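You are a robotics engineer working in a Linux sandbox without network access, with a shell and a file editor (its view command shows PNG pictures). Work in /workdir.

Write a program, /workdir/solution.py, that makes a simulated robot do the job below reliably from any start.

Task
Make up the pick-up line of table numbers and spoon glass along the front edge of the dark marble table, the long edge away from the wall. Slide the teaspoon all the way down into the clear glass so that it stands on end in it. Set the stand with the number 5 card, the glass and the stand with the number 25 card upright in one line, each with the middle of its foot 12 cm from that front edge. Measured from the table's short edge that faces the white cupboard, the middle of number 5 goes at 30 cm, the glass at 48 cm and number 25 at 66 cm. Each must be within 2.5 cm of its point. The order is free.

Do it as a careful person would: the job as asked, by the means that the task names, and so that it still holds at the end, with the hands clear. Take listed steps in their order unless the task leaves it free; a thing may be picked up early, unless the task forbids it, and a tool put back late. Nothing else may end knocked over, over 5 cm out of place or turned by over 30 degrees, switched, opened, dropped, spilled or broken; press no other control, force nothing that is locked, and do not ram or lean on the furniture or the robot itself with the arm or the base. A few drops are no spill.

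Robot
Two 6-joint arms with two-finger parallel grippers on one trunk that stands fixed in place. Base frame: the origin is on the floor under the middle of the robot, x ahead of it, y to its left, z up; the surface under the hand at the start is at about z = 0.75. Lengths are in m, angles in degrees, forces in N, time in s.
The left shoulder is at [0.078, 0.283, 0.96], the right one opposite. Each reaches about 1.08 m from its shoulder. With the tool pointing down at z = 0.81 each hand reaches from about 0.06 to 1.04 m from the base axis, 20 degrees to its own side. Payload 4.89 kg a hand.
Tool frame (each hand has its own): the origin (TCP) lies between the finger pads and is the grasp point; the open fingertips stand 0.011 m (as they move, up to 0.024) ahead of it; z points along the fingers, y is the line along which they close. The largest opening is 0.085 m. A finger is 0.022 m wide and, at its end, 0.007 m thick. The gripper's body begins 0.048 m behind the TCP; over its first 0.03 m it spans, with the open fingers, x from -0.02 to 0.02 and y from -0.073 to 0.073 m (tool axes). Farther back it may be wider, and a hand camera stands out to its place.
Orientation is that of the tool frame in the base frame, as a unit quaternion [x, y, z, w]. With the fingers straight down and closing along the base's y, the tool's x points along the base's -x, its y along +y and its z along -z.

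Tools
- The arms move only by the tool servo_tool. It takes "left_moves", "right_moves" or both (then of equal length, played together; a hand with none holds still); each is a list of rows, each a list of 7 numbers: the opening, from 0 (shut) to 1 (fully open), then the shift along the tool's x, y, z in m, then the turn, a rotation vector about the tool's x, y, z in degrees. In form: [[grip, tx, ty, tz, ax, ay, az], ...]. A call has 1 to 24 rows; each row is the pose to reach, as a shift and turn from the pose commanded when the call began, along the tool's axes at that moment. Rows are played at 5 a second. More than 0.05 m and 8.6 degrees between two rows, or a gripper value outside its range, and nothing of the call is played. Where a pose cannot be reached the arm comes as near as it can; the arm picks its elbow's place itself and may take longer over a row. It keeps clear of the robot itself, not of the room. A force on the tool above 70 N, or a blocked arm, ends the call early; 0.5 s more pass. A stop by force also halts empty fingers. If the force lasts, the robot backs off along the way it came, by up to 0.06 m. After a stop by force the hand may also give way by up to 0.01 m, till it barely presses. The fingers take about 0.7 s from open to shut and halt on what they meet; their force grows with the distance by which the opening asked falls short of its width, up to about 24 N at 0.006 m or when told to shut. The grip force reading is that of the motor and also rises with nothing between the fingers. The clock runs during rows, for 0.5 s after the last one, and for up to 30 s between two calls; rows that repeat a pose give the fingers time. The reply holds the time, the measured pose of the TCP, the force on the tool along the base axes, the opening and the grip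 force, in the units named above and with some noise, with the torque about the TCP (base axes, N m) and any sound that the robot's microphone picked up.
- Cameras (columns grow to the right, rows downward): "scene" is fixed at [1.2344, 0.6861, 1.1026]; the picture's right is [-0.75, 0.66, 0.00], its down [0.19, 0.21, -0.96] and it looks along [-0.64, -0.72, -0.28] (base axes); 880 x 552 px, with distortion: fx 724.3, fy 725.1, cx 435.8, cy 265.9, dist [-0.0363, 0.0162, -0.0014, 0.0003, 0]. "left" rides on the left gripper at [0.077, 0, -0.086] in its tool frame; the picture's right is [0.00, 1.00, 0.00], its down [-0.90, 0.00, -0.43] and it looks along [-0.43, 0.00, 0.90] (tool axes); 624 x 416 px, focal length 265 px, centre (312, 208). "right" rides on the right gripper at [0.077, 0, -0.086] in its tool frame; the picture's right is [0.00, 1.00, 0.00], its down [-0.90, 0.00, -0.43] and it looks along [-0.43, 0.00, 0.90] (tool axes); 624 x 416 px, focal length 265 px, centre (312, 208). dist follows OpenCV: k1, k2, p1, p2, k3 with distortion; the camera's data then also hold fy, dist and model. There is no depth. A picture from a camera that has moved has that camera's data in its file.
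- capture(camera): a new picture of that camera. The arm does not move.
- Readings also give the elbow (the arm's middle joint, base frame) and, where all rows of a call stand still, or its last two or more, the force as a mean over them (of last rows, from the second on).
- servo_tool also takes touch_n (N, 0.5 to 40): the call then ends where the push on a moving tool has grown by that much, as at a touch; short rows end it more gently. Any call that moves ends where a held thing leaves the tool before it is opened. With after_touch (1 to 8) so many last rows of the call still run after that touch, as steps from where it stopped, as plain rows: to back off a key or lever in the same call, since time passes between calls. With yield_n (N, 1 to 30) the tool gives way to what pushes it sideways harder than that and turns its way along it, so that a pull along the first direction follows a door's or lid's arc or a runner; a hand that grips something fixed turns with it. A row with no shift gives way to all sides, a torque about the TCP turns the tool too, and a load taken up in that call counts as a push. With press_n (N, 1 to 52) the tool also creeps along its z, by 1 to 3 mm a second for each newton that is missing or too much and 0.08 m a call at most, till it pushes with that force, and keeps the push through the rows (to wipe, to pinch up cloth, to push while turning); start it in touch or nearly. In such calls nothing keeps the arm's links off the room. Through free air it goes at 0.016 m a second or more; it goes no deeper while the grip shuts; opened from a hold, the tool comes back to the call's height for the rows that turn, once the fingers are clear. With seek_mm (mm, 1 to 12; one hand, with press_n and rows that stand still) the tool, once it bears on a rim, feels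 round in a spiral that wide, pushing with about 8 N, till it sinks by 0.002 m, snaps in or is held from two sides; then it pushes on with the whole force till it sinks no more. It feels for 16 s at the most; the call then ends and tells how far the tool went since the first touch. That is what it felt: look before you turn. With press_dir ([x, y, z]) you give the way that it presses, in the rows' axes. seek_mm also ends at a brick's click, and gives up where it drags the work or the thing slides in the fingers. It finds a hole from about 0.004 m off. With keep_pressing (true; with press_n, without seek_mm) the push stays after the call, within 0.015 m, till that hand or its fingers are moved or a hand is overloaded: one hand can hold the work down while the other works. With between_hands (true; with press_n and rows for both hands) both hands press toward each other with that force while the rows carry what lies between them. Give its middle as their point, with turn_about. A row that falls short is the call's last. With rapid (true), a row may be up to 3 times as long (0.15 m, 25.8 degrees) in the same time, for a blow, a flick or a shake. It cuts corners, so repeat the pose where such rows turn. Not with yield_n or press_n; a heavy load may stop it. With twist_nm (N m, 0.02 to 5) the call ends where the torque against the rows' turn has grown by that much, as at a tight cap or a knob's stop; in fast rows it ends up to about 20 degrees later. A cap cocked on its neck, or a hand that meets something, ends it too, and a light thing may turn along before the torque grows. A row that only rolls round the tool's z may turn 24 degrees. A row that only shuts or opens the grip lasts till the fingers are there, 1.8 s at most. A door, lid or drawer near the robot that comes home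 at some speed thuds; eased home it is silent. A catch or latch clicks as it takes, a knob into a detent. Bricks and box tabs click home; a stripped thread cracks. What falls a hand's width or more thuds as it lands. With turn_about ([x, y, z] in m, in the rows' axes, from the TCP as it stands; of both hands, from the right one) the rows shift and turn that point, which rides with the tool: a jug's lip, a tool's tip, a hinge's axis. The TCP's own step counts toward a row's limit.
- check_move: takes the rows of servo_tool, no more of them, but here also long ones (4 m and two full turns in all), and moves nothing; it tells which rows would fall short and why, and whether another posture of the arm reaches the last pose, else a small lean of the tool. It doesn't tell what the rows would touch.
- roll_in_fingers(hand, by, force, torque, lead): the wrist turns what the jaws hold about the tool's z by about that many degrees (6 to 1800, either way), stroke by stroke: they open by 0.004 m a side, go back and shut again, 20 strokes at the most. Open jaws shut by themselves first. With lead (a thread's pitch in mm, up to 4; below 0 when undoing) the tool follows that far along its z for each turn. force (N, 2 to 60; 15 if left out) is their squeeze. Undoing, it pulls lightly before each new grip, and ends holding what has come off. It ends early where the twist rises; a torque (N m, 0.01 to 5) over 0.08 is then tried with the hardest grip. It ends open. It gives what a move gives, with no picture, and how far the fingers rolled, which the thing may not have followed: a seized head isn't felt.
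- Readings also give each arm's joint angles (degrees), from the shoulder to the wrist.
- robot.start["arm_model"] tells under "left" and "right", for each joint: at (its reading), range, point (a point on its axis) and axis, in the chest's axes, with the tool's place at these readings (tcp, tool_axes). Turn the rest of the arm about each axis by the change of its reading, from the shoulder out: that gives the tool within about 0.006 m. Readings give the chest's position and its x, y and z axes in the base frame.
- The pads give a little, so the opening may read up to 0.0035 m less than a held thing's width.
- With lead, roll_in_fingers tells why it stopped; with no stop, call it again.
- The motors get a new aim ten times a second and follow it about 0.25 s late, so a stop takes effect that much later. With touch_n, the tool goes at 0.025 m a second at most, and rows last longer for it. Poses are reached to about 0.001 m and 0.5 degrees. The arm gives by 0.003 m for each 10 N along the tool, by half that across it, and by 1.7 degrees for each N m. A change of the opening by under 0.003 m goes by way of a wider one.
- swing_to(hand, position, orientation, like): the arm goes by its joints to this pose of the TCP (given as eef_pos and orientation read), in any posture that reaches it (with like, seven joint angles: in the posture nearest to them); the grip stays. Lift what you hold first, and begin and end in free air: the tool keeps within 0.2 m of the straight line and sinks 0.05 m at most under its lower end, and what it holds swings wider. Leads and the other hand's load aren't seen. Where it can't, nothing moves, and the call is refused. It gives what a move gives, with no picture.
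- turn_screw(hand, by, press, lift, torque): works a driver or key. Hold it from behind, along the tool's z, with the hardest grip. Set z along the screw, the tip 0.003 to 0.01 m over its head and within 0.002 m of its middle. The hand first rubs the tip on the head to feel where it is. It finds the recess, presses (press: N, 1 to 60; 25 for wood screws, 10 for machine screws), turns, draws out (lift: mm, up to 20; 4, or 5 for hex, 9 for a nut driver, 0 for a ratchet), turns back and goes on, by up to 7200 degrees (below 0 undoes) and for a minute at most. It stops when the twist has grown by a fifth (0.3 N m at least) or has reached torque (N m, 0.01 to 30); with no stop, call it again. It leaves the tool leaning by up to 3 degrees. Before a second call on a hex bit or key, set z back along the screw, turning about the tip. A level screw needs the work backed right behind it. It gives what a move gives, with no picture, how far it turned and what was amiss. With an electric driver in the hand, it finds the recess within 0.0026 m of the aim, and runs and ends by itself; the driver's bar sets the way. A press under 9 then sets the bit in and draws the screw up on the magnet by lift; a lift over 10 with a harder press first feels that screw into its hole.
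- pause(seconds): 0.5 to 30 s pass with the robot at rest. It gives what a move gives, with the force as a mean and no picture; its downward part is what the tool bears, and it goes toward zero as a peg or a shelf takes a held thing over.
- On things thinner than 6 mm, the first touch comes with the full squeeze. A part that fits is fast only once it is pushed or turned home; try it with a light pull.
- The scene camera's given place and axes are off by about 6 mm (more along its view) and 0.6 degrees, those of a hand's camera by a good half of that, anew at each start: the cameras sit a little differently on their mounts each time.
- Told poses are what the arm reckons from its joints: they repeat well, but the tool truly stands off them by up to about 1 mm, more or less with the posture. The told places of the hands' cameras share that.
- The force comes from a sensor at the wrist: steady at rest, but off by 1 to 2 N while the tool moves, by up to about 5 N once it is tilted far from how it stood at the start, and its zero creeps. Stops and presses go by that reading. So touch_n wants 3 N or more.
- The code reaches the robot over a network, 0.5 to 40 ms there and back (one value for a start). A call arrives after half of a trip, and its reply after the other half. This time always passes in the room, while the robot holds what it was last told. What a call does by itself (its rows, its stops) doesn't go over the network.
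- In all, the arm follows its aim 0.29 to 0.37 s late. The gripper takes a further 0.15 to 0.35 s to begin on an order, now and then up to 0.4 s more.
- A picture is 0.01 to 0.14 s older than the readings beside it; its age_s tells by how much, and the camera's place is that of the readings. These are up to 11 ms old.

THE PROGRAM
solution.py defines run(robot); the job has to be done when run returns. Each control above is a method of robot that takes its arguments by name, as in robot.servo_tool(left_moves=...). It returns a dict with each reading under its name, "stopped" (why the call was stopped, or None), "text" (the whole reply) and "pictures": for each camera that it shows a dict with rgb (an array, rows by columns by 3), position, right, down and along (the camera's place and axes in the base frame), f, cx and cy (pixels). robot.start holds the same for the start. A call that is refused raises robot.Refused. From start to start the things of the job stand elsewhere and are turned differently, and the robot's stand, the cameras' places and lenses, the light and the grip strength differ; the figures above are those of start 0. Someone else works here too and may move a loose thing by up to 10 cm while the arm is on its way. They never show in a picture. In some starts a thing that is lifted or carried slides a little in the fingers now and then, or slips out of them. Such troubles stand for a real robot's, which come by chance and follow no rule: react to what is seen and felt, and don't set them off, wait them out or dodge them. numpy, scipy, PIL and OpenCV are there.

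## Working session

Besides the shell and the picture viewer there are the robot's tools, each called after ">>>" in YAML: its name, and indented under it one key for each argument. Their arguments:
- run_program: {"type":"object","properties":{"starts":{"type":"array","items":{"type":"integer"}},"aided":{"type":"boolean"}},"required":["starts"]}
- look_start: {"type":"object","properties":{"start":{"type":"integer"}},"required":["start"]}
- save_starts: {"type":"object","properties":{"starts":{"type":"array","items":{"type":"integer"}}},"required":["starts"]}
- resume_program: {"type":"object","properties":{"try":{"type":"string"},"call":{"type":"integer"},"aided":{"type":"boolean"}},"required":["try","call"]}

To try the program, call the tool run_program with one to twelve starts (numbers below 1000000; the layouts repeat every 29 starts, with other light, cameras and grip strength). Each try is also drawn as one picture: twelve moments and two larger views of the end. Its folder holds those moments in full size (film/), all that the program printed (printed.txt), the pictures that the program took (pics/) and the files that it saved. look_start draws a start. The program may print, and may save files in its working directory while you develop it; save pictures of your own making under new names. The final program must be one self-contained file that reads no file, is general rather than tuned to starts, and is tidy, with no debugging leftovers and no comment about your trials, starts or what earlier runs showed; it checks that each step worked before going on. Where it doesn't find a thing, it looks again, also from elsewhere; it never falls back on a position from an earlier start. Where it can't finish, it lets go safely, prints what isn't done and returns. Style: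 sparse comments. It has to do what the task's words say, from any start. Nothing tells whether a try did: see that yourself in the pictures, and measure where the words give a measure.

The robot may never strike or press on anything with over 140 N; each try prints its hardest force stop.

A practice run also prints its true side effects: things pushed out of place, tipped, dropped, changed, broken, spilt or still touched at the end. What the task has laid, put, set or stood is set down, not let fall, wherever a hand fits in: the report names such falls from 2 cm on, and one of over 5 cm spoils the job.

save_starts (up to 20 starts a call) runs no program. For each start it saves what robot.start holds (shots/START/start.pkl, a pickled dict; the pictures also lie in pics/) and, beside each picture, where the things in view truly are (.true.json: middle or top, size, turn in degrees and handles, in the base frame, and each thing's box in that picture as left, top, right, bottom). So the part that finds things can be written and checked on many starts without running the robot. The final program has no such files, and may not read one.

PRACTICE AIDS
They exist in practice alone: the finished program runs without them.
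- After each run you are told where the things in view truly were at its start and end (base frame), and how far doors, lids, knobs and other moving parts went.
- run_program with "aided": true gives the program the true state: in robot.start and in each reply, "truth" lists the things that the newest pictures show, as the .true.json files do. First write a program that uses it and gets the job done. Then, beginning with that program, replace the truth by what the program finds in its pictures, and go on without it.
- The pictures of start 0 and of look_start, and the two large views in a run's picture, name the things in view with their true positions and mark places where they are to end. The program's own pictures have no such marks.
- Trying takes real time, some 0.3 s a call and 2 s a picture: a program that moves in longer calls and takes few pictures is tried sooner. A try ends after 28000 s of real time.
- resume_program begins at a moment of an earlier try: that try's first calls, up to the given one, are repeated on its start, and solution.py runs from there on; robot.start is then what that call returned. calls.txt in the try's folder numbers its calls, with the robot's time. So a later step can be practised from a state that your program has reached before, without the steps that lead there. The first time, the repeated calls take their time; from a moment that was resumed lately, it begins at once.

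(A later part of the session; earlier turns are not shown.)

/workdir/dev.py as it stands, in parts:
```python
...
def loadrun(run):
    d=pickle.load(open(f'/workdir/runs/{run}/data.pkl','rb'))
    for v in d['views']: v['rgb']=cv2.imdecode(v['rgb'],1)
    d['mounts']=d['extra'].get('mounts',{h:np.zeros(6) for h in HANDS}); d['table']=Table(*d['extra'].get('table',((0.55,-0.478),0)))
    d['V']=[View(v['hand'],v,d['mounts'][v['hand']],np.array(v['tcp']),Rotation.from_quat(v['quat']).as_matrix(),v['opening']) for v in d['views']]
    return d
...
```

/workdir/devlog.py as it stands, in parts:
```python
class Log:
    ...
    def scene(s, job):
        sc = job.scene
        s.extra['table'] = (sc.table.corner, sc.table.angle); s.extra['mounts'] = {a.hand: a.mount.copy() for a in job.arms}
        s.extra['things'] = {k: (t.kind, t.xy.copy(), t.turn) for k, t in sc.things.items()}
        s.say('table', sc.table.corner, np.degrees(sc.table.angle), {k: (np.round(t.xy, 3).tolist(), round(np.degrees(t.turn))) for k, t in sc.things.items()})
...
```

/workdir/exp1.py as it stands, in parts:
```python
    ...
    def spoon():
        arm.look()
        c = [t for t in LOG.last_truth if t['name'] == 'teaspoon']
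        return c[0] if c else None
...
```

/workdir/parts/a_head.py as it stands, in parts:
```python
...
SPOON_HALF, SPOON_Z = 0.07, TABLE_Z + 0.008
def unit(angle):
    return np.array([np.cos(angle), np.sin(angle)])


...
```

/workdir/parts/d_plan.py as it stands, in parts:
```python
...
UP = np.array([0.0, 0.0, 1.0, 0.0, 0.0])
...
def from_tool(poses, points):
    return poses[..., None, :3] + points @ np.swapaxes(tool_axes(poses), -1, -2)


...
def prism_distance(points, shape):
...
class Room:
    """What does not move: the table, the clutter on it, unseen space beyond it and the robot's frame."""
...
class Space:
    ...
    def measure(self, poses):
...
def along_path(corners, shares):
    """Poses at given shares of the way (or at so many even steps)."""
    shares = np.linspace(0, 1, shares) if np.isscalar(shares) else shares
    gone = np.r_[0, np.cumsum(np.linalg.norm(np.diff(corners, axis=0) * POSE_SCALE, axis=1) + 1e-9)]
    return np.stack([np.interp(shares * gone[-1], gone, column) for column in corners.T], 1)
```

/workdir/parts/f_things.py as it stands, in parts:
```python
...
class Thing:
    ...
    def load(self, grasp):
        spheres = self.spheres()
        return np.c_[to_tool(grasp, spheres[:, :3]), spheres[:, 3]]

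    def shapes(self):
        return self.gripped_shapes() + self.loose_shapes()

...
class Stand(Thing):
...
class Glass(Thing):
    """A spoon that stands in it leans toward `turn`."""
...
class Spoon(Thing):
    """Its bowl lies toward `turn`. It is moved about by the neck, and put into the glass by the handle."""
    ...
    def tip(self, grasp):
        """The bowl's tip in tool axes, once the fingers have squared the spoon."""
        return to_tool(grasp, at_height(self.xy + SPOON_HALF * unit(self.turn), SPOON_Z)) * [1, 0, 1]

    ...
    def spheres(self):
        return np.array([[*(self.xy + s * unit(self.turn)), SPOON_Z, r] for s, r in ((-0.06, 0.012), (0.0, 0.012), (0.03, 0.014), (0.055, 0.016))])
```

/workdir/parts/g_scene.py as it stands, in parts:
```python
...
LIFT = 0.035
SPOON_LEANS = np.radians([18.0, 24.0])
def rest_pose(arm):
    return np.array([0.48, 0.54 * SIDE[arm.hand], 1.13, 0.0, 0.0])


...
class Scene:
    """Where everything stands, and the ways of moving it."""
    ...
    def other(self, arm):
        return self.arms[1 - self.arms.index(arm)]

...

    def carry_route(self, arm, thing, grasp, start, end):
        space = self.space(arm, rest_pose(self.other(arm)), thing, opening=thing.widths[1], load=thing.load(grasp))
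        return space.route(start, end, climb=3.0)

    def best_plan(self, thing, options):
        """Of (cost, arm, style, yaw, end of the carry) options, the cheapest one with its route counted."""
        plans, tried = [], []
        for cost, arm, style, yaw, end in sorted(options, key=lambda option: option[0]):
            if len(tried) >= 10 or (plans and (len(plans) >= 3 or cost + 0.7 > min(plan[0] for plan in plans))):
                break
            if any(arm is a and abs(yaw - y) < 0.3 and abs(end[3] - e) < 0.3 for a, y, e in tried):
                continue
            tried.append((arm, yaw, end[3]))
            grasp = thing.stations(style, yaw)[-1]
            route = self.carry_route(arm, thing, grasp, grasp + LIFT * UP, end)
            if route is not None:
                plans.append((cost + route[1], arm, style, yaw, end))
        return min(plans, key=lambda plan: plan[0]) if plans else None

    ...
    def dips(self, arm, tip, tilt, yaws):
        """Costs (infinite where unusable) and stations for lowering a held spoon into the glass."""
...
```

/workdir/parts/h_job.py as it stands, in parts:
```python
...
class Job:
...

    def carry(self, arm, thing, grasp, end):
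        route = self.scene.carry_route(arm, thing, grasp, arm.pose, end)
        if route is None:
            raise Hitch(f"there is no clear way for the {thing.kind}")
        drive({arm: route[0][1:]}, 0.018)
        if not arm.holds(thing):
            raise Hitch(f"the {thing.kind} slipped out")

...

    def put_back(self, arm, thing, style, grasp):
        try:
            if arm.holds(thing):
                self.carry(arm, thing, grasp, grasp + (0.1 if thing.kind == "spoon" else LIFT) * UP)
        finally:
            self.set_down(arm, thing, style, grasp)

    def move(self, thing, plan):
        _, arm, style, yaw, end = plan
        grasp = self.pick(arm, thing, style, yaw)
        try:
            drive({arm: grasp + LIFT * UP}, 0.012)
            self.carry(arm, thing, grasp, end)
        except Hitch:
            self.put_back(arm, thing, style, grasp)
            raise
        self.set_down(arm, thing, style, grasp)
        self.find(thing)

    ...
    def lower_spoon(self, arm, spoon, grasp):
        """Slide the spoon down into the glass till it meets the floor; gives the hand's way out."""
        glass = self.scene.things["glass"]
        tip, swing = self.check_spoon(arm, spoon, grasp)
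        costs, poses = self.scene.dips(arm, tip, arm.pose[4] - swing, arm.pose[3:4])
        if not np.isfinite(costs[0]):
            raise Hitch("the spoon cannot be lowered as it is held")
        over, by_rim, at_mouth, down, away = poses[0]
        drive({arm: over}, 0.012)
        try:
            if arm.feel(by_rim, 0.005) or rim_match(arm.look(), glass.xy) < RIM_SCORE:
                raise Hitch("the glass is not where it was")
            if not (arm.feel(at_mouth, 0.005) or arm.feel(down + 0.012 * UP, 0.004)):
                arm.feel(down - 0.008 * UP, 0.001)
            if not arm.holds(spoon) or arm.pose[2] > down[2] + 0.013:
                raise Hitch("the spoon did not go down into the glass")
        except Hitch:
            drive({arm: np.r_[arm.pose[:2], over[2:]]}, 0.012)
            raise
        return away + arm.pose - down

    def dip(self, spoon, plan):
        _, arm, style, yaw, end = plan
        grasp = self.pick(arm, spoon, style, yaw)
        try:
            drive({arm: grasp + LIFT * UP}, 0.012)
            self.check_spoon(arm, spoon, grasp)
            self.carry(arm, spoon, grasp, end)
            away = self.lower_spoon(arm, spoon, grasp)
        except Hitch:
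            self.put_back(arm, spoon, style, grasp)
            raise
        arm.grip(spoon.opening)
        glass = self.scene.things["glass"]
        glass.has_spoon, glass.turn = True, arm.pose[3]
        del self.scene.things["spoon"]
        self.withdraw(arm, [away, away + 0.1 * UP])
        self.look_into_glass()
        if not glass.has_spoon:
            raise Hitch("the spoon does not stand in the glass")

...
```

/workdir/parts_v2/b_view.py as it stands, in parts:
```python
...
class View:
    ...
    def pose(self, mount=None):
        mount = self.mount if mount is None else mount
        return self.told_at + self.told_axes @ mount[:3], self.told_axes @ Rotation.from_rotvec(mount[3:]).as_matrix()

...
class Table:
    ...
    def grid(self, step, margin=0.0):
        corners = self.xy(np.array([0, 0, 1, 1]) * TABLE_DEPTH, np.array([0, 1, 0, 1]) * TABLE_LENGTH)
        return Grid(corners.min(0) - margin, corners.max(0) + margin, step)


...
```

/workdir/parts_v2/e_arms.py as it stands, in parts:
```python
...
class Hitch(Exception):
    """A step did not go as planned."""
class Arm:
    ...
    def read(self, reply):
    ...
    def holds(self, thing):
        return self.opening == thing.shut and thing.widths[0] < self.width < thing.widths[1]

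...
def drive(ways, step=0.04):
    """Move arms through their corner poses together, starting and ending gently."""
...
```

View /workdir/m1.png

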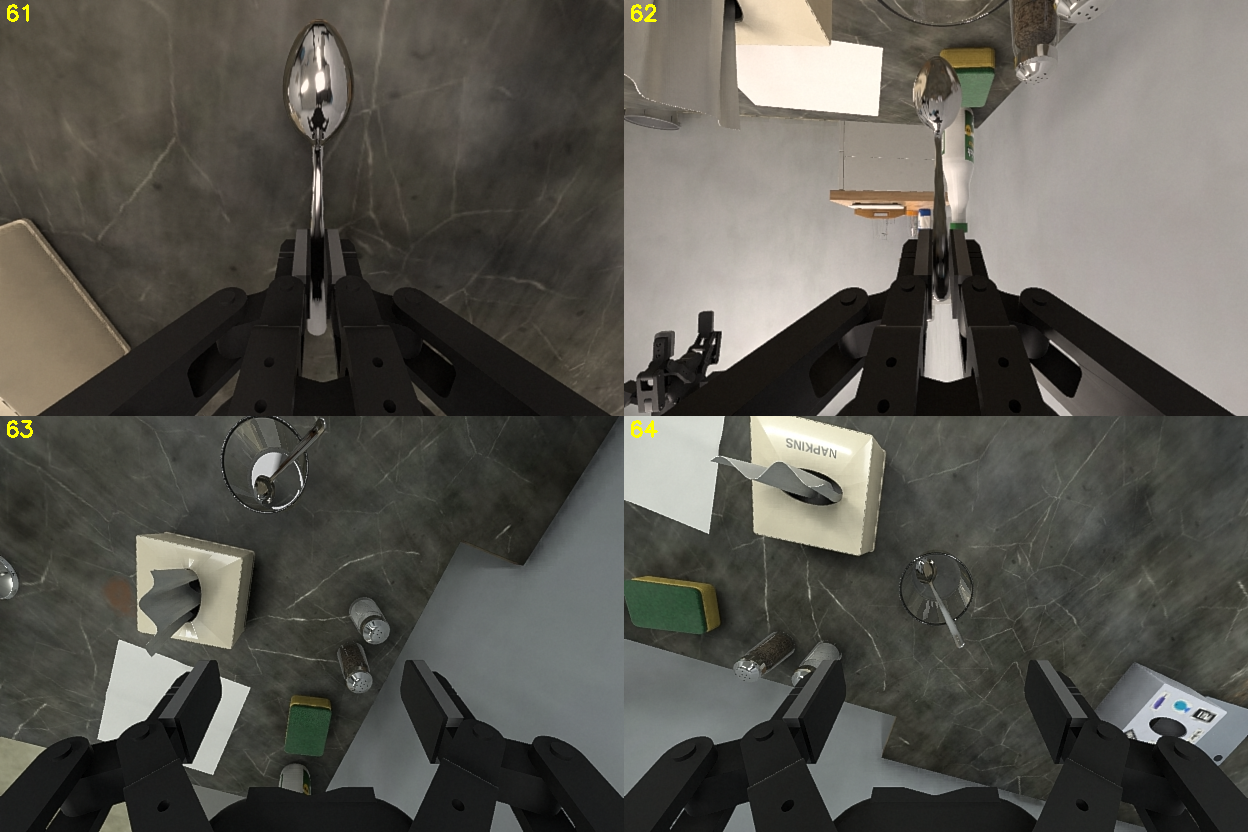

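```bash
cd /workdir; cp -r parts parts_v3; python - <<'EOF'
import re
def sub(path, old, new):
    s = open(path).read()
    assert s.count(old) == 1, (path, old, s.count(old))
    open(path, "w").write(s.replace(old, new))

F, G, H = "parts/f_things.py", "parts/g_scene.py", "parts/h_job.py"
sub(F, '''        return np.array([[*(self.xy + s * unit(self.turn)), SPOON_Z, r] for s, r in ((-0.06, 0.012), (0.0, 0.012), (0.03, 0.014), (0.055, 0.016))])
''', '''        return np.array([[*(self.xy + s * unit(self.turn)), SPOON_Z, r] for s, r in ((-0.06, 0.012), (0.0, 0.012), (0.03, 0.014), (0.055, 0.016))])

    def hanging_load(self, grasp):
        """A load that covers every way in which the spoon may have swung or slid in the fingers."""
        fan = [(reach * np.cos(droop), 0.0, 0.015 + reach * np.sin(droop), 0.018)
               for droop in np.radians(np.arange(0, 91, 15)) for reach in (0.06, 0.1)]
        return np.r_[self.load(grasp), fan]
''')
sub(G, '''    def carry_route(self, arm, thing, grasp, start, end):
        space = self.space(arm, rest_pose(self.other(arm)), thing, opening=thing.widths[1], load=thing.load(grasp))
''', '''    def carry_route(self, arm, thing, load, start, end):
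        space = self.space(arm, rest_pose(self.other(arm)), thing, opening=thing.widths[1], load=load)
''')
sub(G, "route = self.carry_route(arm, thing, grasp, grasp + LIFT * UP, end)", "route = self.carry_route(arm, thing, thing.load(grasp), grasp + LIFT * UP, end)")
sub(H, '''    def carry(self, arm, thing, grasp, end):
        route = self.scene.carry_route(arm, thing, grasp, arm.pose, end)
''', '''    def carry(self, arm, thing, load, end):
        route = self.scene.carry_route(arm, thing, load, arm.pose, end)
''')
sub(H, '''    def put_back(self, arm, thing, style, grasp):
        try:
            if arm.holds(thing):
                self.carry(arm, thing, grasp, grasp + (0.1 if thing.kind == "spoon" else LIFT) * UP)
        finally:
''', '''    def put_back(self, arm, thing, style, grasp, load, height):
        try:
            if arm.holds(thing) and np.abs(arm.pose - grasp)[[0, 1, 3, 4]].max() > 0.015:
                self.carry(arm, thing, load, grasp + height * UP)
        finally:
''')
sub(H, '''            self.carry(arm, thing, grasp, end)
        except Hitch:
            self.put_back(arm, thing, style, grasp)
''', '''            self.carry(arm, thing, thing.load(grasp), end)
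        except Hitch:
            self.put_back(arm, thing, style, grasp, thing.load(grasp), LIFT)
''')
sub(H, '''            self.carry(arm, spoon, grasp, end)
            away = self.lower_spoon(arm, spoon, grasp)
        except Hitch:
            self.put_back(arm, spoon, style, grasp)
            raise
''', '''            self.carry(arm, spoon, spoon.load(grasp), end)
            away = self.lower_spoon(arm, spoon, grasp)
        except Hitch:
            self.missing.add("spoon")
            self.put_back(arm, spoon, style, grasp, spoon.hanging_load(grasp), 0.13)
            raise
''')
sub(H, '''        costs, poses = self.scene.dips(arm, tip, arm.pose[4] - swing, arm.pose[3:4])
        if not np.isfinite(costs[0]):
            raise Hitch("the spoon cannot be lowered as it is held")
        over, by_rim, at_mouth, down, away = poses[0]
        drive({arm: over}, 0.012)
''', '''        for tilt in arm.pose[4] - swing + np.linspace(0, min(swing, SPOON_LEANS[0]), 3):
            costs, poses = self.scene.dips(arm, tip, tilt, arm.pose[3:4])
            if np.isfinite(costs[0]):
                break
        else:
            raise Hitch("the spoon cannot be lowered as it is held")
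        over, by_rim, at_mouth, down, away = poses[0]
        sag = from_tool(over, tip[None])[0, 2] - from_tool(arm.pose, tip[None])[0, 2]
        drive({arm: [arm.pose + max(sag, 0.0) * UP, over]}, 0.012)
''')
EOF
python build.py; cat dev.py | head -60; cat devlog.py | head -80; cat pl.sh
```

```text
1715 lines
import pickle,glob,numpy as np,cv2,json,time,sys
for f in sorted(glob.glob('/workdir/parts/*.py')): exec(compile(open(f).read(),f,'exec'))
def load(run):
    d=pickle.load(open(run+'/data.pkl','rb'))
    th={}
    for src in [d['start']['truth']]+[v['truth'] for v in d['views']]:
        for t in src:
            c=t.get('centre',t.get('top'))
            n=t['name']
            if n=='table number': n+='R' if c[1]<0 else 'L'
            th[n]=t
    d['truth']=th
    d['mounts']={h:np.zeros(6) for h in HANDS}
    d['V']=[View(v['hand'],v,d['mounts'][v['hand']],np.array(v['tcp']),Rotation.from_quat(v['quat']).as_matrix(),v.get('opening',0.085)) for v in d['views']]
    return d
key=lambda s:int(s.split('start')[1])
RUNS4=sorted(glob.glob('/workdir/runs/004_*'),key=key)
RUNS5=sorted(glob.glob('/workdir/runs/005_*'),key=key)
def prep(run):
    import os
    d=load(run)
    c=run.replace('/runs/','/cache/')+'.pkl'
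    if os.path.exists(c):
        m,co,an=pickle.load(open(c,'rb'))
        for h in HANDS: d['mounts'][h][:]=m[h]
        d['table']=Table(co,an)
    else:
        t=find_table(d['V'][:2]); calibrate(d['V'],t,d['mounts']); t=refine_table(d['V'],t); d['table']=t
        os.makedirs('/workdir/cache',exist_ok=True); pickle.dump((d['mounts'],t.corner,t.angle),open(c,'wb'))
    return d
np.set_printoptions(precision=1,suppress=True,linewidth=200)
def loadrun(run):
    d=pickle.load(open(f'/workdir/runs/{run}/data.pkl','rb'))
    for v in d['views']: v['rgb']=cv2.imdecode(v['rgb'],1)
    d['mounts']=d['extra'].get('mounts',{h:np.zeros(6) for h in HANDS}); d['table']=Table(*d['extra'].get('table',((0.55,-0.478),0)))
    d['V']=[View(v['hand'],v,d['mounts'][v['hand']],np.array(v['tcp']),Rotation.from_quat(v['quat']).as_matrix(),v['opening']) for v in d['views']]
    return d
def sheet(ims,cols,name='m1.png',scale=1):
    ims=[cv2.resize(np.ascontiguousarray(i),None,fx=scale,fy=scale,interpolation=cv2.INTER_CUBIC) if scale!=1 else i for i in ims]
    while len(ims)%cols: ims.append(np.zeros_like(ims[0]))
    cv2.imwrite('/workdir/'+name,np.vstack([np.hstack(ims[i:i+cols]) for i in range(0,len(ims),cols)])[...,::-1])
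exec(open('/workdir/devlog.py').read())


class Log:
    def begin(s, robot):
        import time
        s.views, s.start, s.truth, s.robot, s.n, s.lines = [], robot.start, {}, robot, 0, []
        s.t0 = time.time(); s.extra = {}
        s.note(robot.start)
        real = robot.capture
        outer = s
        class R:
            pass
        def capture(**k):
            r = real(**k); outer.note(r); outer.last_truth = r.get('truth'); return r
        try: robot.capture = capture
        except Exception as e: print('nopatch', e)
        s.last_truth = None
    def note(s, r):
        for t in r.get('truth') or []:
            s.truth.setdefault(t['name'], []).append(t)
    def say(s, *a):
        s.lines.append(' '.join(str(x) for x in a))
    def call(s, arm, r, options):
        s.n += 1
        p = arm.pose
        s.say(f"  t{r['clock']:.1f} {arm.hand[0]} {p[0]:.4f} {p[1]:.4f} {p[2]:.4f} y{np.degrees(p[3]):.1f} t{np.degrees(p[4]):.1f} w{arm.width:.4f} g{arm.squeeze} F{arm.force.tolist()} M{arm.moment.tolist()}", options or '', r['stopped'] or '', '|' + r['text'][-150:] if r['stopped'] or 'reach' in r['text'] or 'sound' in r['text'].lower() else '')
        s.extra['reply'] = r
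        for l in r['text'].splitlines():
            if 'leant' in l: s.say('LEANT', l); print('LEANT', r['clock'], l)
    def view(s, arm, picture):
        p = dict(picture); p.update(hand=arm.hand, tcp=arm.pose[:3].copy(), quat=Rotation.from_matrix(arm.axes).as_quat(), opening=arm.opening, width=arm.width, truth=s.last_truth, pose=arm.pose.copy(), mount=arm.mount.copy())
        p['rgb'] = cv2.imencode('.png', np.asarray(p['rgb'], np.uint8))[1]
        s.views.append(p); s.say(f' view {len(s.views) - 1} {arm.hand}')
        s.track(arm)
    def track(s, arm):
        seen = s.extra.setdefault('seen', [])
        for t in s.last_truth or []:
            if t['name'] not in ('table number', 'tumbler', 'teaspoon'): continue
            c = np.array(t['centre']); same = [e for e in seen if e[0] == t['name']]
            e = min(same, key=lambda e: np.linalg.norm(e[1] - c)) if same else None
            if e is None or (t['name'] == 'table number' and len(same) < 2 and np.linalg.norm(e[1] - c) > 0.11):
                seen.append([t['name'], c]); continue
            if np.linalg.norm(e[1] - c) > 0.003:
                s.say(f"TRUTH {t['name']} {e[1].tolist()} -> {c.tolist()} yaw {t['yaw']} tilt {t.get('tilt')} tcp-dist {np.linalg.norm(c - arm.pose[:3]):.2f} w{arm.width:.3f}")
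                e[1] = c
    def true(s, thing):
        name = dict(stand='table number', glass='tumbler', spoon='teaspoon')[thing.kind]
        c = [t for t in s.last_truth or [] if t['name'] == name]
        return min(c, key=lambda t: np.linalg.norm(np.array(t['centre'][:2]) - thing.xy)) if c else None
    def found(s, thing, reach, found):
        t = s.true(thing)
        out = ''
        for sc, xy, turn in found[:2]:
            out += f' [{sc:.2f} off {1e3 * np.linalg.norm(xy - thing.xy):.1f}'
            if t: out += f" err {np.round(1e3 * (xy - t['centre'][:2]), 1)}" + (f" {np.degrees(wrap(turn - np.radians(t['yaw']))):.1f}deg" if thing.kind == 'spoon' else '')
            out += ']'
        s.say(' found', thing.kind, reach, out)
    def card(s, thing, turn, score):
        t = s.true(thing)
        s.say(f' cardturn s{score:.2f} new {np.degrees(turn):.0f} old {np.degrees(thing.turn) % 180:.0f} true', t and t['yaw'] % 180)
    def scene(s, job):
        sc = job.scene
        s.extra['table'] = (sc.table.corner, sc.table.angle); s.extra['mounts'] = {a.hand: a.mount.copy() for a in job.arms}
        s.extra['things'] = {k: (t.kind, t.xy.copy(), t.turn) for k, t in sc.things.items()}
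        s.say('table', sc.table.corner, np.degrees(sc.table.angle), {k: (np.round(t.xy, 3).tolist(), round(np.degrees(t.turn))) for k, t in sc.things.items()})
    def plan(s, thing, goal, plan):
        import time
        s.say(f'PLAN {thing.kind} {np.round(thing.xy, 3)} -> {None if goal is None else np.round(goal, 3)}', plan and f'cost {plan[0]:.2f} {plan[1].hand} tilt {plan[2][-1][2]} yaw {np.degrees(plan[3]):.0f} -> {np.degrees(plan[4][3:]).round()}', f'real {time.time() - s.t0:.0f}')
    def end(s):
        s.say('real', round(__import__('time').time() - s.t0))
        import pickle
        pickle.dump(dict(views=s.views, start={k: v for k, v in s.start.items() if k != 'pictures'}, extra={k: v for k, v in s.extra.items() if k != 'reply'}), open('data.pkl', 'wb'))
        open('log.txt', 'w').write('\n'.join(s.lines) + '\n')


LOG = Log()
_run = run
def run(robot):
    try:
        _run(robot)
(python t11.py $1 $(seq 0 2 28) > o1.txt 2>&1 & python t11.py $1 $(seq 1 2 28) > o2.txt 2>&1; wait); sort -n o1.txt o2.txt | sed -E 's/( \| )?(5|25|glass|spoon) [lr] c(0\.[0-9]|1\.[0-5]) t[-0-9low]* y[-0-9>]*/./g' | grep -v 'True \.*$'
```

```bash
cd /workdir; cat t11.py | head -50; grep -n "^table\|PLAN" runs/025_start83/log.txt | cut -c1-220 | head -30; ls runs/025_start83; head -3 runs/025_start83/calls.txt; grep -n "41[0-9]\.[0-9]" runs/025_start83/calls.txt | cut -c1-150
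```

```text
# offline planning on the 29 surveyed scenes
from dev import *
SC=pickle.load(open('cache/scenes.pkl','rb'))
class FakeRobot:
    def __init__(s,start): s.start=start
def layout(s):
    e=SC[s]; table=Table(*e['table']); job=Job(FakeRobot(e['start']))
    K=dict(stand=Stand,glass=Glass,spoon=Spoon)
    job.scene=Scene(job.arms,table,Room(table,table.grid(0.005),e['heights'],[a.linkage.base for a in job.arms]),{n:K[k](xy,turn) for n,(k,xy,turn) in e['things'].items()})
    for a in job.arms: a.pose=rest_pose(a)
    return job
def shove(job,name,rng):
    sc=job.scene; t=sc.things[name]
    for _ in range(100):
        xy=t.xy+rng.uniform(0.04,0.1)*unit(rng.uniform(0,6.283))
        pts=np.array([xy+s*unit(t.turn) for s in ((-.06,0,.06) if name=='spoon' else (0,))]); r=0.015 if name=='spoon' else t.radius
        if not sc.table.covers(pts,r+0.005).all() or sc.table.uv(xy)[0]>0.56: continue
        P=at_height(pts,TABLE_Z+0.005)
        d=min([sc.room.distance(P).min()]+[prism_distance(P,sh).min() for o in sc.things.values() if o is not t for sh in o.shapes()])
        if d>r+0.01: t.xy=xy; return
def simulate(job):
    sc=job.scene; out=[]; LOG.plan=lambda *a:None
    for k in range(12):
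        if not job.misplaced() and 'spoon' not in sc.things: return out,True
        t=time.time(); ch=job.choose()
        if ch is None: return out+['STUCK '+str({n:(sc.table.uv(t.xy).round(2).tolist(),round(np.degrees(t.turn))) for n,t in sc.things.items()})],False
        name,goal,parking,plan=ch; thing=sc.things[name]; job.next=None if parking==name else parking; parking=parking is not None
        c,arm,style,yaw,end=plan
        out.append(f"{name}{' PARK'*parking} {arm.hand[0]} c{c:.1f} t{style[-1][2]}{'low'*(len(style)<4)} y{np.degrees(yaw):.0f}>{np.degrees(end[3]):.0f}"+(f" {time.time()-t:.0f}s" if time.time()-t>6 else ''))
        if c>1.5:
            rest=rest_pose(sc.other(arm)); P=thing.stations(style,yaw); e,cl=sc.space(arm,rest,thing,thing.loose_shapes()).measure(P[:-1]); c2=sc.space(arm,rest,thing,thing.loose_shapes(),thing.opening).measure(P[-1:])[1]
            R=sc.carry_route(arm,thing,P[-1],P[-1]+LIFT*UP,end); Q=along_path(R[0],100); e3,c3=sc.space(arm,rest,thing,opening=thing.widths[1],load=thing.load(P[-1])).measure(Q)
            out[-1]+=f" [e{e.min():.1f} c{1e3*cl.min():.0f}/{1e3*c2[0]:.0f} R{R[1]:.1f} e{e3.min():.1f} c{1e3*c3.min():.0f} z{Q[:,2].max():.2f}]"
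        if goal is None:
            del sc.things['spoon']; sc.things['glass'].turn=end[3]; sc.things['glass'].has_spoon=True
        else: thing.follow(thing.stations(style,yaw)[-1],end)
        job.set_aside[name]+=parking
    return out,False
if __name__=='__main__':
    seed=int(sys.argv[1])
    for s in map(int,sys.argv[2:]):
        job=layout(s)
        if seed:
            rng=np.random.default_rng(seed*100+s)
            for n in job.scene.things: shove(job,n,rng)
        out,ok=simulate(job); print(s,ok,' | '.join(out),flush=True)
36:table [ 0.3  -0.58] 8.927865272387775e-16 {'glass': ([0.833, -0.13], 0), 'spoon': ([0.418, -0.06], 105), '5': ([0.483, -0.385], 146), '25': ([0.469, 0.469], 34)}
37:PLAN spoon [ 0.418 -0.06 ] -> None cost 1.10 left tilt -4 yaw -75 -> [-70.  68.] real 76
78:PLAN spoon [ 0.419 -0.08 ] -> None cost 1.06 left tilt -4 yaw -74 -> [-70.  68.] real 149
120:PLAN glass [ 0.833 -0.13 ] -> [ 0.42 -0.1 ] None real 218
121:PLAN spoon [ 0.526 -0.067] -> None cost 1.37 left tilt -4 yaw -65 -> [-80.  62.] real 219
155:PLAN glass [ 0.832 -0.129] -> [ 0.42 -0.1 ] None real 275
156:PLAN spoon [ 0.575 -0.137] -> None None real 275
157:PLAN spoon [ 0.575 -0.137] -> [0.6  0.04] cost 0.99 right tilt 4 yaw -64 -> [-10.   4.] real 276
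198:PLAN glass [ 0.832 -0.13 ] -> [ 0.42 -0.1 ] None real 343
199:PLAN stand [ 0.481 -0.385] -> [ 0.42 -0.28] cost 0.21 left tilt 55 yaw -110 -> [-110.   55.] real 343
225:PLAN glass [ 0.832 -0.13 ] -> [ 0.42 -0.1 ] None real 397
226:PLAN stand [0.47  0.468] -> [0.42 0.08] cost 0.61 left tilt 55 yaw -70 -> [-110.   55.] real 397
252:PLAN glass [ 0.832 -0.13 ] -> [ 0.42 -0.1 ] None real 451
253:PLAN spoon [ 0.569 -0.133] -> None None real 451
254:PLAN spoon [ 0.569 -0.133] -> [0.64 0.04] cost 1.02 left tilt 4 yaw -67 -> [-10.   4.] real 451
280:PLAN glass [ 0.832 -0.13 ] -> [ 0.42 -0.1 ] None real 503
281:PLAN spoon [0.639 0.04 ] -> None cost 1.45 left tilt -4 yaw -10 -> [-80.  62.] real 503
400:PLAN glass [ 0.75  -0.033] -> [ 0.42 -0.1 ] cost 0.84 left tilt 0 yaw -50 -> [-50.   0.] real 716
435:PLAN glass [ 0.751 -0.032] -> [ 0.42 -0.1 ] cost 0.84 left tilt 12 yaw 40 -> [40. 12.] real 763
calls.txt
data.pkl
film
film.png
log.txt
pics
printed.txt
solution.py
1 2.0 s servo_tool
2 4.1 s servo_tool
3 4.1 s capture
198:198 411.8 s servo_tool
199:199 416.5 s servo_tool
200:200 416.5 s capture
```

```bash
cd /workdir; sed -i 's/sc.carry_route(arm,thing,P\[-1\],/sc.carry_route(arm,thing,thing.load(P[-1]),/' t11.py; cat > t35.py <<'EOF'
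from dev import *
d=loadrun('025_start83'); e=d['extra']
class FakeRobot:
    def __init__(s,start): s.start=start
job=Job(FakeRobot(d['start'])); table=d['table']
things={'glass':Glass([0.832,-0.13]),'spoon':Spoon([0.639,0.04],np.radians(170)),'5':Stand([0.42,-0.28],np.radians(146)),'25':Stand([0.42,0.08],np.radians(-6))}
sc=job.scene=Scene(job.arms,table,Room(table,table.grid(0.005),e['heights'],[a.linkage.base for a in job.arms]),things)
arm=job.arms[1]; job.arms[0].pose=rest_pose(job.arms[0])
arm.pose=np.array([0.8334,-0.1343,0.9773,np.radians(-80.2),np.radians(62.2)])
grasp=np.array([0.6672,0.0356,0.7752,np.radians(-10.2),np.radians(-3.8)])
tip=np.array([0.0866,-0.0027,0.0869]); swing=np.radians(35)
np.set_printoptions(precision=3)
print('nominal',things['spoon'].tip(grasp))
for tilt in arm.pose[4]-swing+np.linspace(0,min(swing,SPOON_LEANS[0]),3):
    c,P=sc.dips(arm,tip,tilt,arm.pose[3:4]); print(np.degrees(tilt),c,P[0][0], sc.space(arm,rest_pose(job.arms[0]),things['spoon'],opening=0.024).measure(P[0]))
for load,h in ((things['spoon'].load(grasp),0.1),(things['spoon'].hanging_load(grasp),0.13)):
    R=sc.carry_route(arm,things['spoon'],load,arm.pose,grasp+h*UP); print(R)
    Q=along_path(R[0],100); T=from_tool(Q,tip[None])[:,0]
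    print('least gap of the true tip to the glass',prism_distance(T,things['glass'].shapes()[0]).min())
EOF
python t35.py
```

```text
nominal [ 0.097 -0.     0.024]
27.2 [inf] [ 0.838 -0.147  0.998 -1.4    0.475] (array([-0.016,  0.388, -0.077,  0.374,  0.508]), array([0.084, 0.064, 0.058, 0.005, 0.052]))
36.2 [0.408] [ 0.834 -0.128  1.002 -1.4    0.632] (array([0.876, 1.26 , 0.813, 1.213, 1.545]), array([0.091, 0.069, 0.065, 0.007, 0.056]))
45.2 [0.16] [ 0.831 -0.109  1.004 -1.4    0.789] (array([1.704, 1.737, 1.629, 1.778, 1.708]), array([0.096, 0.078, 0.074, 0.019, 0.066]))
(array([[ 0.833, -0.134,  0.977, -1.4  ,  1.086],
       [ 0.667,  0.036,  0.875, -0.178, -0.066]]), np.float64(0.5970258462393382))
least gap of the true tip to the glass -0.005577418345401819
(array([[ 0.833, -0.134,  0.977, -1.4  ,  1.086],
       [ 0.77 ,  0.005,  0.98 , -1.118,  0.887],
       [ 0.69 ,  0.045,  0.908, -0.401,  0.339],
       [ 0.667,  0.036,  0.905, -0.178, -0.066]]), np.float64(0.9383717011968787))
least gap of the true tip to the glass 0.017612479135393544
```

>>> run_program:
  starts: [100,101,102,103,104,105,106,107,108,109,110,112]

```text
start 100: the program ran to its end; ended at 246 s after 122 calls; force stops 0; side effects: none; picture: runs/026_start100/film.png
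truly, at the start (base frame, m): teaspoon middle [0.628, 0.317, 0.757], turned 54.0 degrees; glass top [0.814, 0.012, 0.762], turned 96.0 degrees; tumbler middle [0.814, 0.012, 0.796], turned 96.0 degrees; dark marble table top [0.851, 0.074, 0.75], turned -90.0 degrees; table number middle [0.711, 0.468, 0.855], turned 113.0 degrees; table number middle [0.576, -0.432, 0.855], turned -164.0 degrees; standing paper napkin middle [0.899, -0.14, 0.84], its own corners [[0.898, -0.108, 0.79], [0.903, -0.172, 0.79], [0.905, -0.182, 0.888], [0.892, -0.099, 0.888]], 8% lying open; full napkin box middle [0.9, -0.14, 0.785], turned -82.0 degrees
truly, at the end (base frame, m): teaspoon middle [0.611, -0.058, 0.817], turned 48.0 degrees; glass top [0.621, -0.049, 0.762], turned 93.0 degrees; tumbler middle [0.621, -0.049, 0.796], turned 93.0 degrees; dark marble table top [0.851, 0.074, 0.75], turned -90.0 degrees; table number middle [0.62, 0.131, 0.855], turned 113.0 degrees; table number middle [0.622, -0.231, 0.855], turned -164.0 degrees
truly, parts that move: spray bottle trigger turns from 0 (shut) to 20 (open) degrees: -0 at the start, -0 to -0 on the way, -0 at the end
Done.

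start 101: the program ran to its end; ended at 269 s after 138 calls; force stops 0; side effects: none; picture: runs/026_start101/film.png
truly, at the start (base frame, m): teaspoon middle [0.692, 0.077, 0.757], turned -119.0 degrees; glass top [0.931, 0.259, 0.762], turned 163.0 degrees; tumbler middle [0.931, 0.259, 0.796], turned 163.0 degrees; dark marble table top [0.951, 0.074, 0.75], turned -90.0 degrees; table number middle [0.746, 0.52, 0.855], turned -55.0 degrees; table number middle [0.748, -0.309, 0.855], turned -98.0 degrees; standing paper napkin middle [0.999, -0.14, 0.84], its own corners [[0.998, -0.108, 0.79], [1.003, -0.172, 0.79], [1.005, -0.182, 0.888], [0.992, -0.099, 0.888]], 8% lying open; full napkin box middle [1.0, -0.14, 0.785], turned -82.0 degrees; full napkin box base middle [1.0, -0.14, 0.757], turned -82.0 degrees; open paper napkin middle [0.99, -0.38, 0.751], its own corners [[0.893, -0.268, 0.75], [0.878, -0.477, 0.75], [1.087, -0.492, 0.75], [1.102, -0.283, 0.75]], 100% lying open
truly, at the end (base frame, m): teaspoon middle [0.73, -0.042, 0.817], turned -124.0 degrees; glass top [0.721, -0.051, 0.762], turned 175.0 degrees; tumbler middle [0.721, -0.051, 0.796], turned 175.0 degrees; dark marble table top [0.951, 0.074, 0.75], turned -90.0 degrees; table number middle [0.72, 0.129, 0.855], turned -55.0 degrees; table number middle [0.719, -0.23, 0.855], turned -100.0 degrees
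truly, parts that move: spray bottle trigger turns from 0 (shut) to 20 (open) degrees: -0 at the start, -0 to -0 on the way, -0 at the end
Looking again: the glass is not where it was
Done.

start 102: the program ran to its end; ended at 281 s after 138 calls; force stops 0; side effects: none; picture: runs/026_start102/film.png
truly, at the start (base frame, m): teaspoon middle [0.949, 0.287, 0.757], turned -99.0 degrees; glass top [0.745, -0.138, 0.762], turned 76.0 degrees; tumbler middle [0.745, -0.138, 0.796], turned 76.0 degrees; table number middle [0.735, 0.326, 0.855], turned -13.0 degrees; table number middle [0.708, -0.348, 0.855], turned -80.0 degrees; standing paper napkin middle [0.949, -0.14, 0.84], its own corners [[0.948, -0.108, 0.79], [0.953, -0.172, 0.79], [0.955, -0.182, 0.888], [0.942, -0.099, 0.888]], 8% lying open
truly, at the end (base frame, m): teaspoon middle [0.682, -0.051, 0.817], turned -176.0 degrees; glass top [0.669, -0.051, 0.762], turned 80.0 degrees; tumbler middle [0.669, -0.051, 0.796], turned 80.0 degrees; dark marble table top [0.901, 0.074, 0.75], turned -90.0 degrees; table number middle [0.672, 0.131, 0.855], turned -13.0 degrees; table number middle [0.669, -0.23, 0.855], turned -80.0 degrees
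truly, parts that move: spray bottle trigger turns from 0 (shut) to 20 (open) degrees: -0 at the start, -0 to -0 on the way, -0 at the end
Looking again: the glass is not where it was
Done.

start 103: the program ran to its end; ended at 251 s after 121 calls; force stops 0; side effects: none; picture: runs/026_start103/film.png
truly, at the start (base frame, m): teaspoon middle [0.61, 0.005, 0.757], turned -166.0 degrees; glass top [0.992, 0.125, 0.762], turned -31.0 degrees; tumbler middle [0.992, 0.125, 0.796], turned -31.0 degrees; dark marble table top [0.851, 0.024, 0.75], turned -90.0 degrees; table number middle [0.679, 0.33, 0.855], turned 56.0 degrees; table number middle [0.624, -0.381, 0.855], turned -76.0 degrees; standing paper napkin middle [0.899, -0.19, 0.84], its own corners [[0.898, -0.158, 0.79], [0.903, -0.222, 0.79], [0.905, -0.232, 0.888], [0.892, -0.149, 0.888]], 8% lying open; full napkin box middle [0.9, -0.19, 0.785], turned -82.0 degrees; boxed napkin stack middle [0.9, -0.19, 0.772]; open paper napkin middle [0.89, -0.43, 0.751], its own corners [[0.793, -0.318, 0.75], [0.778, -0.527, 0.75], [0.987, -0.542, 0.75], [1.002, -0.333, 0.75]], 100% lying open
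truly, at the end (base frame, m): teaspoon middle [0.632, -0.096, 0.818], turned 176.0 degrees; glass top [0.62, -0.098, 0.762], turned -32.0 degrees; tumbler middle [0.62, -0.098, 0.796], turned -32.0 degrees; dark marble table top [0.851, 0.024, 0.75], turned -90.0 degrees; table number middle [0.619, 0.081, 0.855], turned 56.0 degrees; table number middle [0.619, -0.28, 0.855], turned -67.0 degrees
Done.

start 104: the program ran to its end; ended at 281 s after 138 calls; force stops 0; side effects: none; picture: runs/026_start104/film.png
truly, at the start (base frame, m): teaspoon middle [0.576, 0.205, 0.757], turned -90.0 degrees; glass top [0.673, 0.021, 0.762], turned 106.0 degrees; tumbler middle [0.673, 0.021, 0.796], turned 106.0 degrees; dark marble table top [0.901, 0.074, 0.75], turned -90.0 degrees; table number middle [0.66, 0.304, 0.855], turned -79.0 degrees; table number middle [0.767, -0.29, 0.855], turned -14.0 degrees; standing paper napkin middle [0.949, -0.14, 0.84], its own corners [[0.948, -0.108, 0.79], [0.953, -0.172, 0.79], [0.955, -0.182, 0.888], [0.942, -0.099, 0.888]], 8% lying open; full napkin box middle [0.95, -0.14, 0.785], turned -82.0 degrees; full napkin box base middle [0.95, -0.14, 0.757], turned -82.0 degrees
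truly, at the end (base frame, m): teaspoon middle [0.677, -0.039, 0.817], turned -125.0 degrees; glass top [0.67, -0.05, 0.762], turned 103.0 degrees; tumbler middle [0.67, -0.05, 0.796], turned 103.0 degrees; dark marble table top [0.901, 0.074, 0.75], turned -90.0 degrees; table number middle [0.669, 0.131, 0.855], turned -83.0 degrees; table number middle [0.671, -0.232, 0.855], turned -13.0 degrees
truly, parts that move: spray bottle trigger turns from 0 (shut) to 20 (open) degrees: -0 at the start, -0 to -0 on the way, -0 at the end
Done.

start 105: the program ran to its end; ended at 241 s after 117 calls; force stops 0; side effects: none; picture: runs/026_start105/film.png
truly, at the start (base frame, m): teaspoon middle [0.894, 0.272, 0.757], turned 122.0 degrees; glass top [0.889, 0.047, 0.762], turned -37.0 degrees; tumbler middle [0.889, 0.047, 0.796], turned -37.0 degrees; dark marble table top [0.951, 0.124, 0.75], turned -90.0 degrees; table number middle [0.711, 0.461, 0.855], turned 54.0 degrees; table number middle [0.681, -0.434, 0.855], turned -169.0 degrees
truly, at the end (base frame, m): teaspoon middle [0.725, -0.009, 0.817], turned 118.0 degrees; glass top [0.719, 0.002, 0.762], turned -37.0 degrees; tumbler middle [0.719, 0.002, 0.796], turned -37.0 degrees; dark marble table top [0.951, 0.124, 0.75], turned -90.0 degrees; table number middle [0.719, 0.182, 0.855], turned 53.0 degrees; table number middle [0.722, -0.179, 0.855], turned -169.0 degrees
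Done.

start 106: the program ran to its end; ended at 304 s after 149 calls; force stops 0; side effects: none; picture: runs/026_start106/film.png
truly, at the start (base frame, m): teaspoon middle [0.669, 0.216, 0.757], turned -27.0 degrees; glass top [0.676, 0.025, 0.762], turned 173.0 degrees; tumbler middle [0.676, 0.025, 0.796], turned 173.0 degrees; dark marble table top [0.901, 0.074, 0.75], turned -90.0 degrees; table number middle [0.717, 0.374, 0.855], turned 81.0 degrees; table number middle [0.617, -0.3, 0.855], turned -96.0 degrees; standing paper napkin middle [0.949, -0.14, 0.84], its own corners [[0.948, -0.108, 0.79], [0.953, -0.172, 0.79], [0.955, -0.182, 0.888], [0.942, -0.099, 0.888]], 8% lying open; full napkin box middle [0.95, -0.14, 0.785], turned -82.0 degrees; open paper napkin middle [0.94, -0.38, 0.751], its own corners [[0.843, -0.268, 0.75], [0.828, -0.477, 0.75], [1.037, -0.492, 0.75], [1.052, -0.283, 0.75]], 100% lying open; full napkin box base middle [0.95, -0.14, 0.757], turned -82.0 degrees
truly, at the end (base frame, m): teaspoon middle [0.665, -0.034, 0.817], turned -51.0 degrees; glass top [0.672, -0.045, 0.762], turned -178.0 degrees; tumbler middle [0.672, -0.045, 0.796], turned -178.0 degrees; dark marble table top [0.901, 0.074, 0.75], turned -90.0 degrees; table number middle [0.669, 0.131, 0.855], turned 80.0 degrees; table number middle [0.668, -0.229, 0.855], turned -96.0 degrees
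truly, parts that move: spray bottle trigger turns from 0 (shut) to 20 (open) degrees: -0 at the start, -0 to -0 on the way, -0 at the end
Looking again: the glass is not where it was
Looking again: stopped in row 2 (right hand): the held thing left the tool; the commanded pose is now the measured one
Done.

start 107: the program ran to its end; ended at 236 s after 117 calls; force stops 0; side effects: none; picture: runs/026_start107/film.png
truly, at the start (base frame, m): teaspoon middle [0.837, 0.241, 0.757], turned -154.0 degrees; glass top [0.913, 0.013, 0.762], turned 104.0 degrees; tumbler middle [0.913, 0.013, 0.796], turned 104.0 degrees; dark marble table top [0.851, 0.024, 0.75], turned -90.0 degrees; table number middle [0.849, 0.348, 0.855], turned -168.0 degrees; table number middle [0.662, -0.352, 0.855], turned -3.0 degrees; standing paper napkin middle [0.899, -0.19, 0.84], its own corners [[0.898, -0.158, 0.79], [0.903, -0.222, 0.79], [0.905, -0.232, 0.888], [0.892, -0.149, 0.888]], 8% lying open; full napkin box middle [0.9, -0.19, 0.785], turned -82.0 degrees; open paper napkin middle [0.89, -0.43, 0.751], its own corners [[0.793, -0.318, 0.75], [0.778, -0.527, 0.75], [0.987, -0.542, 0.75], [1.002, -0.333, 0.75]], 100% lying open; full napkin box base middle [0.9, -0.19, 0.757], turned -82.0 degrees
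truly, at the end (base frame, m): teaspoon middle [0.632, -0.1, 0.817], turned -172.0 degrees; glass top [0.619, -0.101, 0.762], turned 102.0 degrees; tumbler middle [0.619, -0.101, 0.796], turned 102.0 degrees; dark marble table top [0.851, 0.024, 0.75], turned -90.0 degrees; table number middle [0.621, 0.081, 0.855], turned -169.0 degrees; table number middle [0.621, -0.28, 0.855], turned -3.0 degrees
Done.

start 108: the program ran to its end; ended at 227 s after 117 calls; force stops 0; side effects: none; picture: runs/026_start108/film.png
truly, at the start (base frame, m): teaspoon middle [0.627, 0.16, 0.757], turned -151.0 degrees; glass top [0.797, -0.128, 0.762], turned 108.0 degrees; tumbler middle [0.797, -0.128, 0.796], turned 108.0 degrees; dark marble table top [0.901, 0.124, 0.75], turned -90.0 degrees; table number middle [0.693, 0.312, 0.855], turned 37.0 degrees; table number middle [0.665, -0.336, 0.855], turned -152.0 degrees; standing paper napkin middle [0.949, -0.09, 0.84], its own corners [[0.948, -0.058, 0.79], [0.953, -0.122, 0.79], [0.955, -0.132, 0.888], [0.942, -0.049, 0.888]], 8% lying open; open paper napkin middle [0.94, -0.33, 0.751], its own corners [[0.843, -0.218, 0.75], [0.828, -0.427, 0.75], [1.037, -0.442, 0.75], [1.052, -0.233, 0.75]], 100% lying open; full napkin box middle [0.95, -0.09, 0.785], turned -82.0 degrees; boxed napkin stack middle [0.95, -0.09, 0.772]; full napkin box base middle [0.95, -0.09, 0.757], turned -82.0 degrees
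truly, at the end (base frame, m): teaspoon middle [0.683, -0.001, 0.817], turned -177.0 degrees; glass top [0.67, -0.001, 0.762], turned 108.0 degrees; tumbler middle [0.67, -0.001, 0.796], turned 108.0 degrees; dark marble table top [0.901, 0.124, 0.75], turned -90.0 degrees; table number middle [0.668, 0.181, 0.855], turned 36.0 degrees; table number middle [0.67, -0.18, 0.855], turned -132.0 degrees
Done.

start 109: the program ran to its end; ended at 305 s after 145 calls; force stops 0; side effects: none; picture: runs/026_start109/film.png
truly, at the start (base frame, m): teaspoon middle [0.777, -0.067, 0.757], turned -94.0 degrees; glass top [0.886, 0.169, 0.762], turned -92.0 degrees; tumbler middle [0.886, 0.169, 0.796], turned -92.0 degrees; dark marble table top [0.901, 0.074, 0.75], turned -90.0 degrees; table number middle [0.64, 0.515, 0.855], turned 57.0 degrees; table number middle [0.76, -0.382, 0.855], turned -26.0 degrees; standing paper napkin middle [0.949, -0.14, 0.84], its own corners [[0.948, -0.108, 0.79], [0.953, -0.172, 0.79], [0.955, -0.182, 0.888], [0.942, -0.099, 0.888]], 8% lying open; open paper napkin middle [0.94, -0.38, 0.751], its own corners [[0.843, -0.268, 0.75], [0.828, -0.477, 0.75], [1.037, -0.492, 0.75], [1.052, -0.283, 0.75]], 100% lying open; full napkin box middle [0.95, -0.14, 0.785], turned -82.0 degrees; full napkin box base middle [0.95, -0.14, 0.757], turned -82.0 degrees
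truly, at the end (base frame, m): teaspoon middle [0.683, -0.046, 0.817], turned -169.0 degrees; glass top [0.67, -0.049, 0.762], turned -92.0 degrees; tumbler middle [0.67, -0.049, 0.796], turned -92.0 degrees; dark marble table top [0.901, 0.074, 0.75], turned -90.0 degrees; table number middle [0.671, 0.132, 0.855], turned 57.0 degrees; table number middle [0.669, -0.23, 0.855], turned -26.0 degrees
Done.

start 110: the program ran to its end; ended at 230 s after 116 calls; force stops 0; side effects: none; picture: runs/026_start110/film.png
truly, at the start (base frame, m): teaspoon middle [0.636, 0.269, 0.757], turned -155.0 degrees; glass top [0.895, 0.268, 0.762], turned -58.0 degrees; tumbler middle [0.895, 0.268, 0.796], turned -58.0 degrees; dark marble table top [0.901, 0.124, 0.75], turned -90.0 degrees; table number middle [0.618, 0.507, 0.855], turned -59.0 degrees; table number middle [0.783, -0.315, 0.855], turned 106.0 degrees; standing paper napkin middle [0.949, -0.09, 0.84], its own corners [[0.948, -0.058, 0.79], [0.953, -0.122, 0.79], [0.955, -0.132, 0.888], [0.942, -0.049, 0.888]], 8% lying open; full napkin box middle [0.95, -0.09, 0.785], turned -82.0 degrees; boxed napkin stack middle [0.95, -0.09, 0.772]; full napkin box base middle [0.95, -0.09, 0.757], turned -82.0 degrees; open paper napkin middle [0.94, -0.33, 0.751], its own corners [[0.843, -0.218, 0.75], [0.828, -0.427, 0.75], [1.037, -0.442, 0.75], [1.052, -0.233, 0.75]], 100% lying open
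truly, at the end (base frame, m): teaspoon middle [0.682, 0.003, 0.817], turned -166.0 degrees; glass top [0.67, 0.0, 0.762], turned -57.0 degrees; tumbler middle [0.67, 0.0, 0.796], turned -57.0 degrees; dark marble table top [0.901, 0.124, 0.75], turned -90.0 degrees; table number middle [0.671, 0.181, 0.855], turned -79.0 degrees; table number middle [0.669, -0.179, 0.855], turned 107.0 degrees
Done.

start 112: the program ran to its end; ended at 277 s after 127 calls; force stops 0; side effects: none; picture: runs/026_start112/film.png
truly, at the start (base frame, m): teaspoon middle [0.418, -0.058, 0.757], turned 105.0 degrees; glass top [0.834, -0.129, 0.762], turned 98.0 degrees; tumbler middle [0.834, -0.129, 0.796], turned 98.0 degrees; dark marble table top [0.651, 0.024, 0.75], turned -90.0 degrees; table number middle [0.47, 0.469, 0.855], turned -146.0 degrees; table number middle [0.482, -0.385, 0.855], turned -38.0 degrees; standing paper napkin middle [0.699, -0.19, 0.84], its own corners [[0.698, -0.158, 0.79], [0.703, -0.222, 0.79], [0.705, -0.232, 0.888], [0.692, -0.148, 0.888]], 8% lying open; full napkin box middle [0.7, -0.19, 0.785], turned -82.0 degrees; open paper napkin middle [0.69, -0.43, 0.751], its own corners [[0.593, -0.318, 0.75], [0.578, -0.527, 0.75], [0.787, -0.542, 0.75], [0.802, -0.333, 0.75]], 100% lying open; boxed napkin stack middle [0.7, -0.19, 0.772]; full napkin box base middle [0.7, -0.19, 0.757], turned -82.0 degrees; napkin box middle [0.836, 0.357, 0.78], turned -95.0 degrees
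truly, at the end (base frame, m): teaspoon middle [0.409, -0.106, 0.817], turned 45.0 degrees; glass top [0.42, -0.098, 0.762], turned 37.0 degrees; tumbler middle [0.42, -0.098, 0.796], turned 37.0 degrees; dark marble table top [0.651, 0.024, 0.75], turned -90.0 degrees; table number middle [0.42, 0.082, 0.855], turned 174.0 degrees; table number middle [0.42, -0.277, 0.855], turned -38.0 degrees; open paper napkin middle [0.69, -0.43, 0.751], its own corners [[0.593, -0.318, 0.75], [0.578, -0.527, 0.75], [0.787, -0.542, 0.75], [0.802, -0.333, 0.75]], 100% lying open
truly, parts that move: spray bottle trigger turns from 0 (shut) to 20 (open) degrees: -0 at the start, -0 to -0 on the way, -0 at the end
Done.
```

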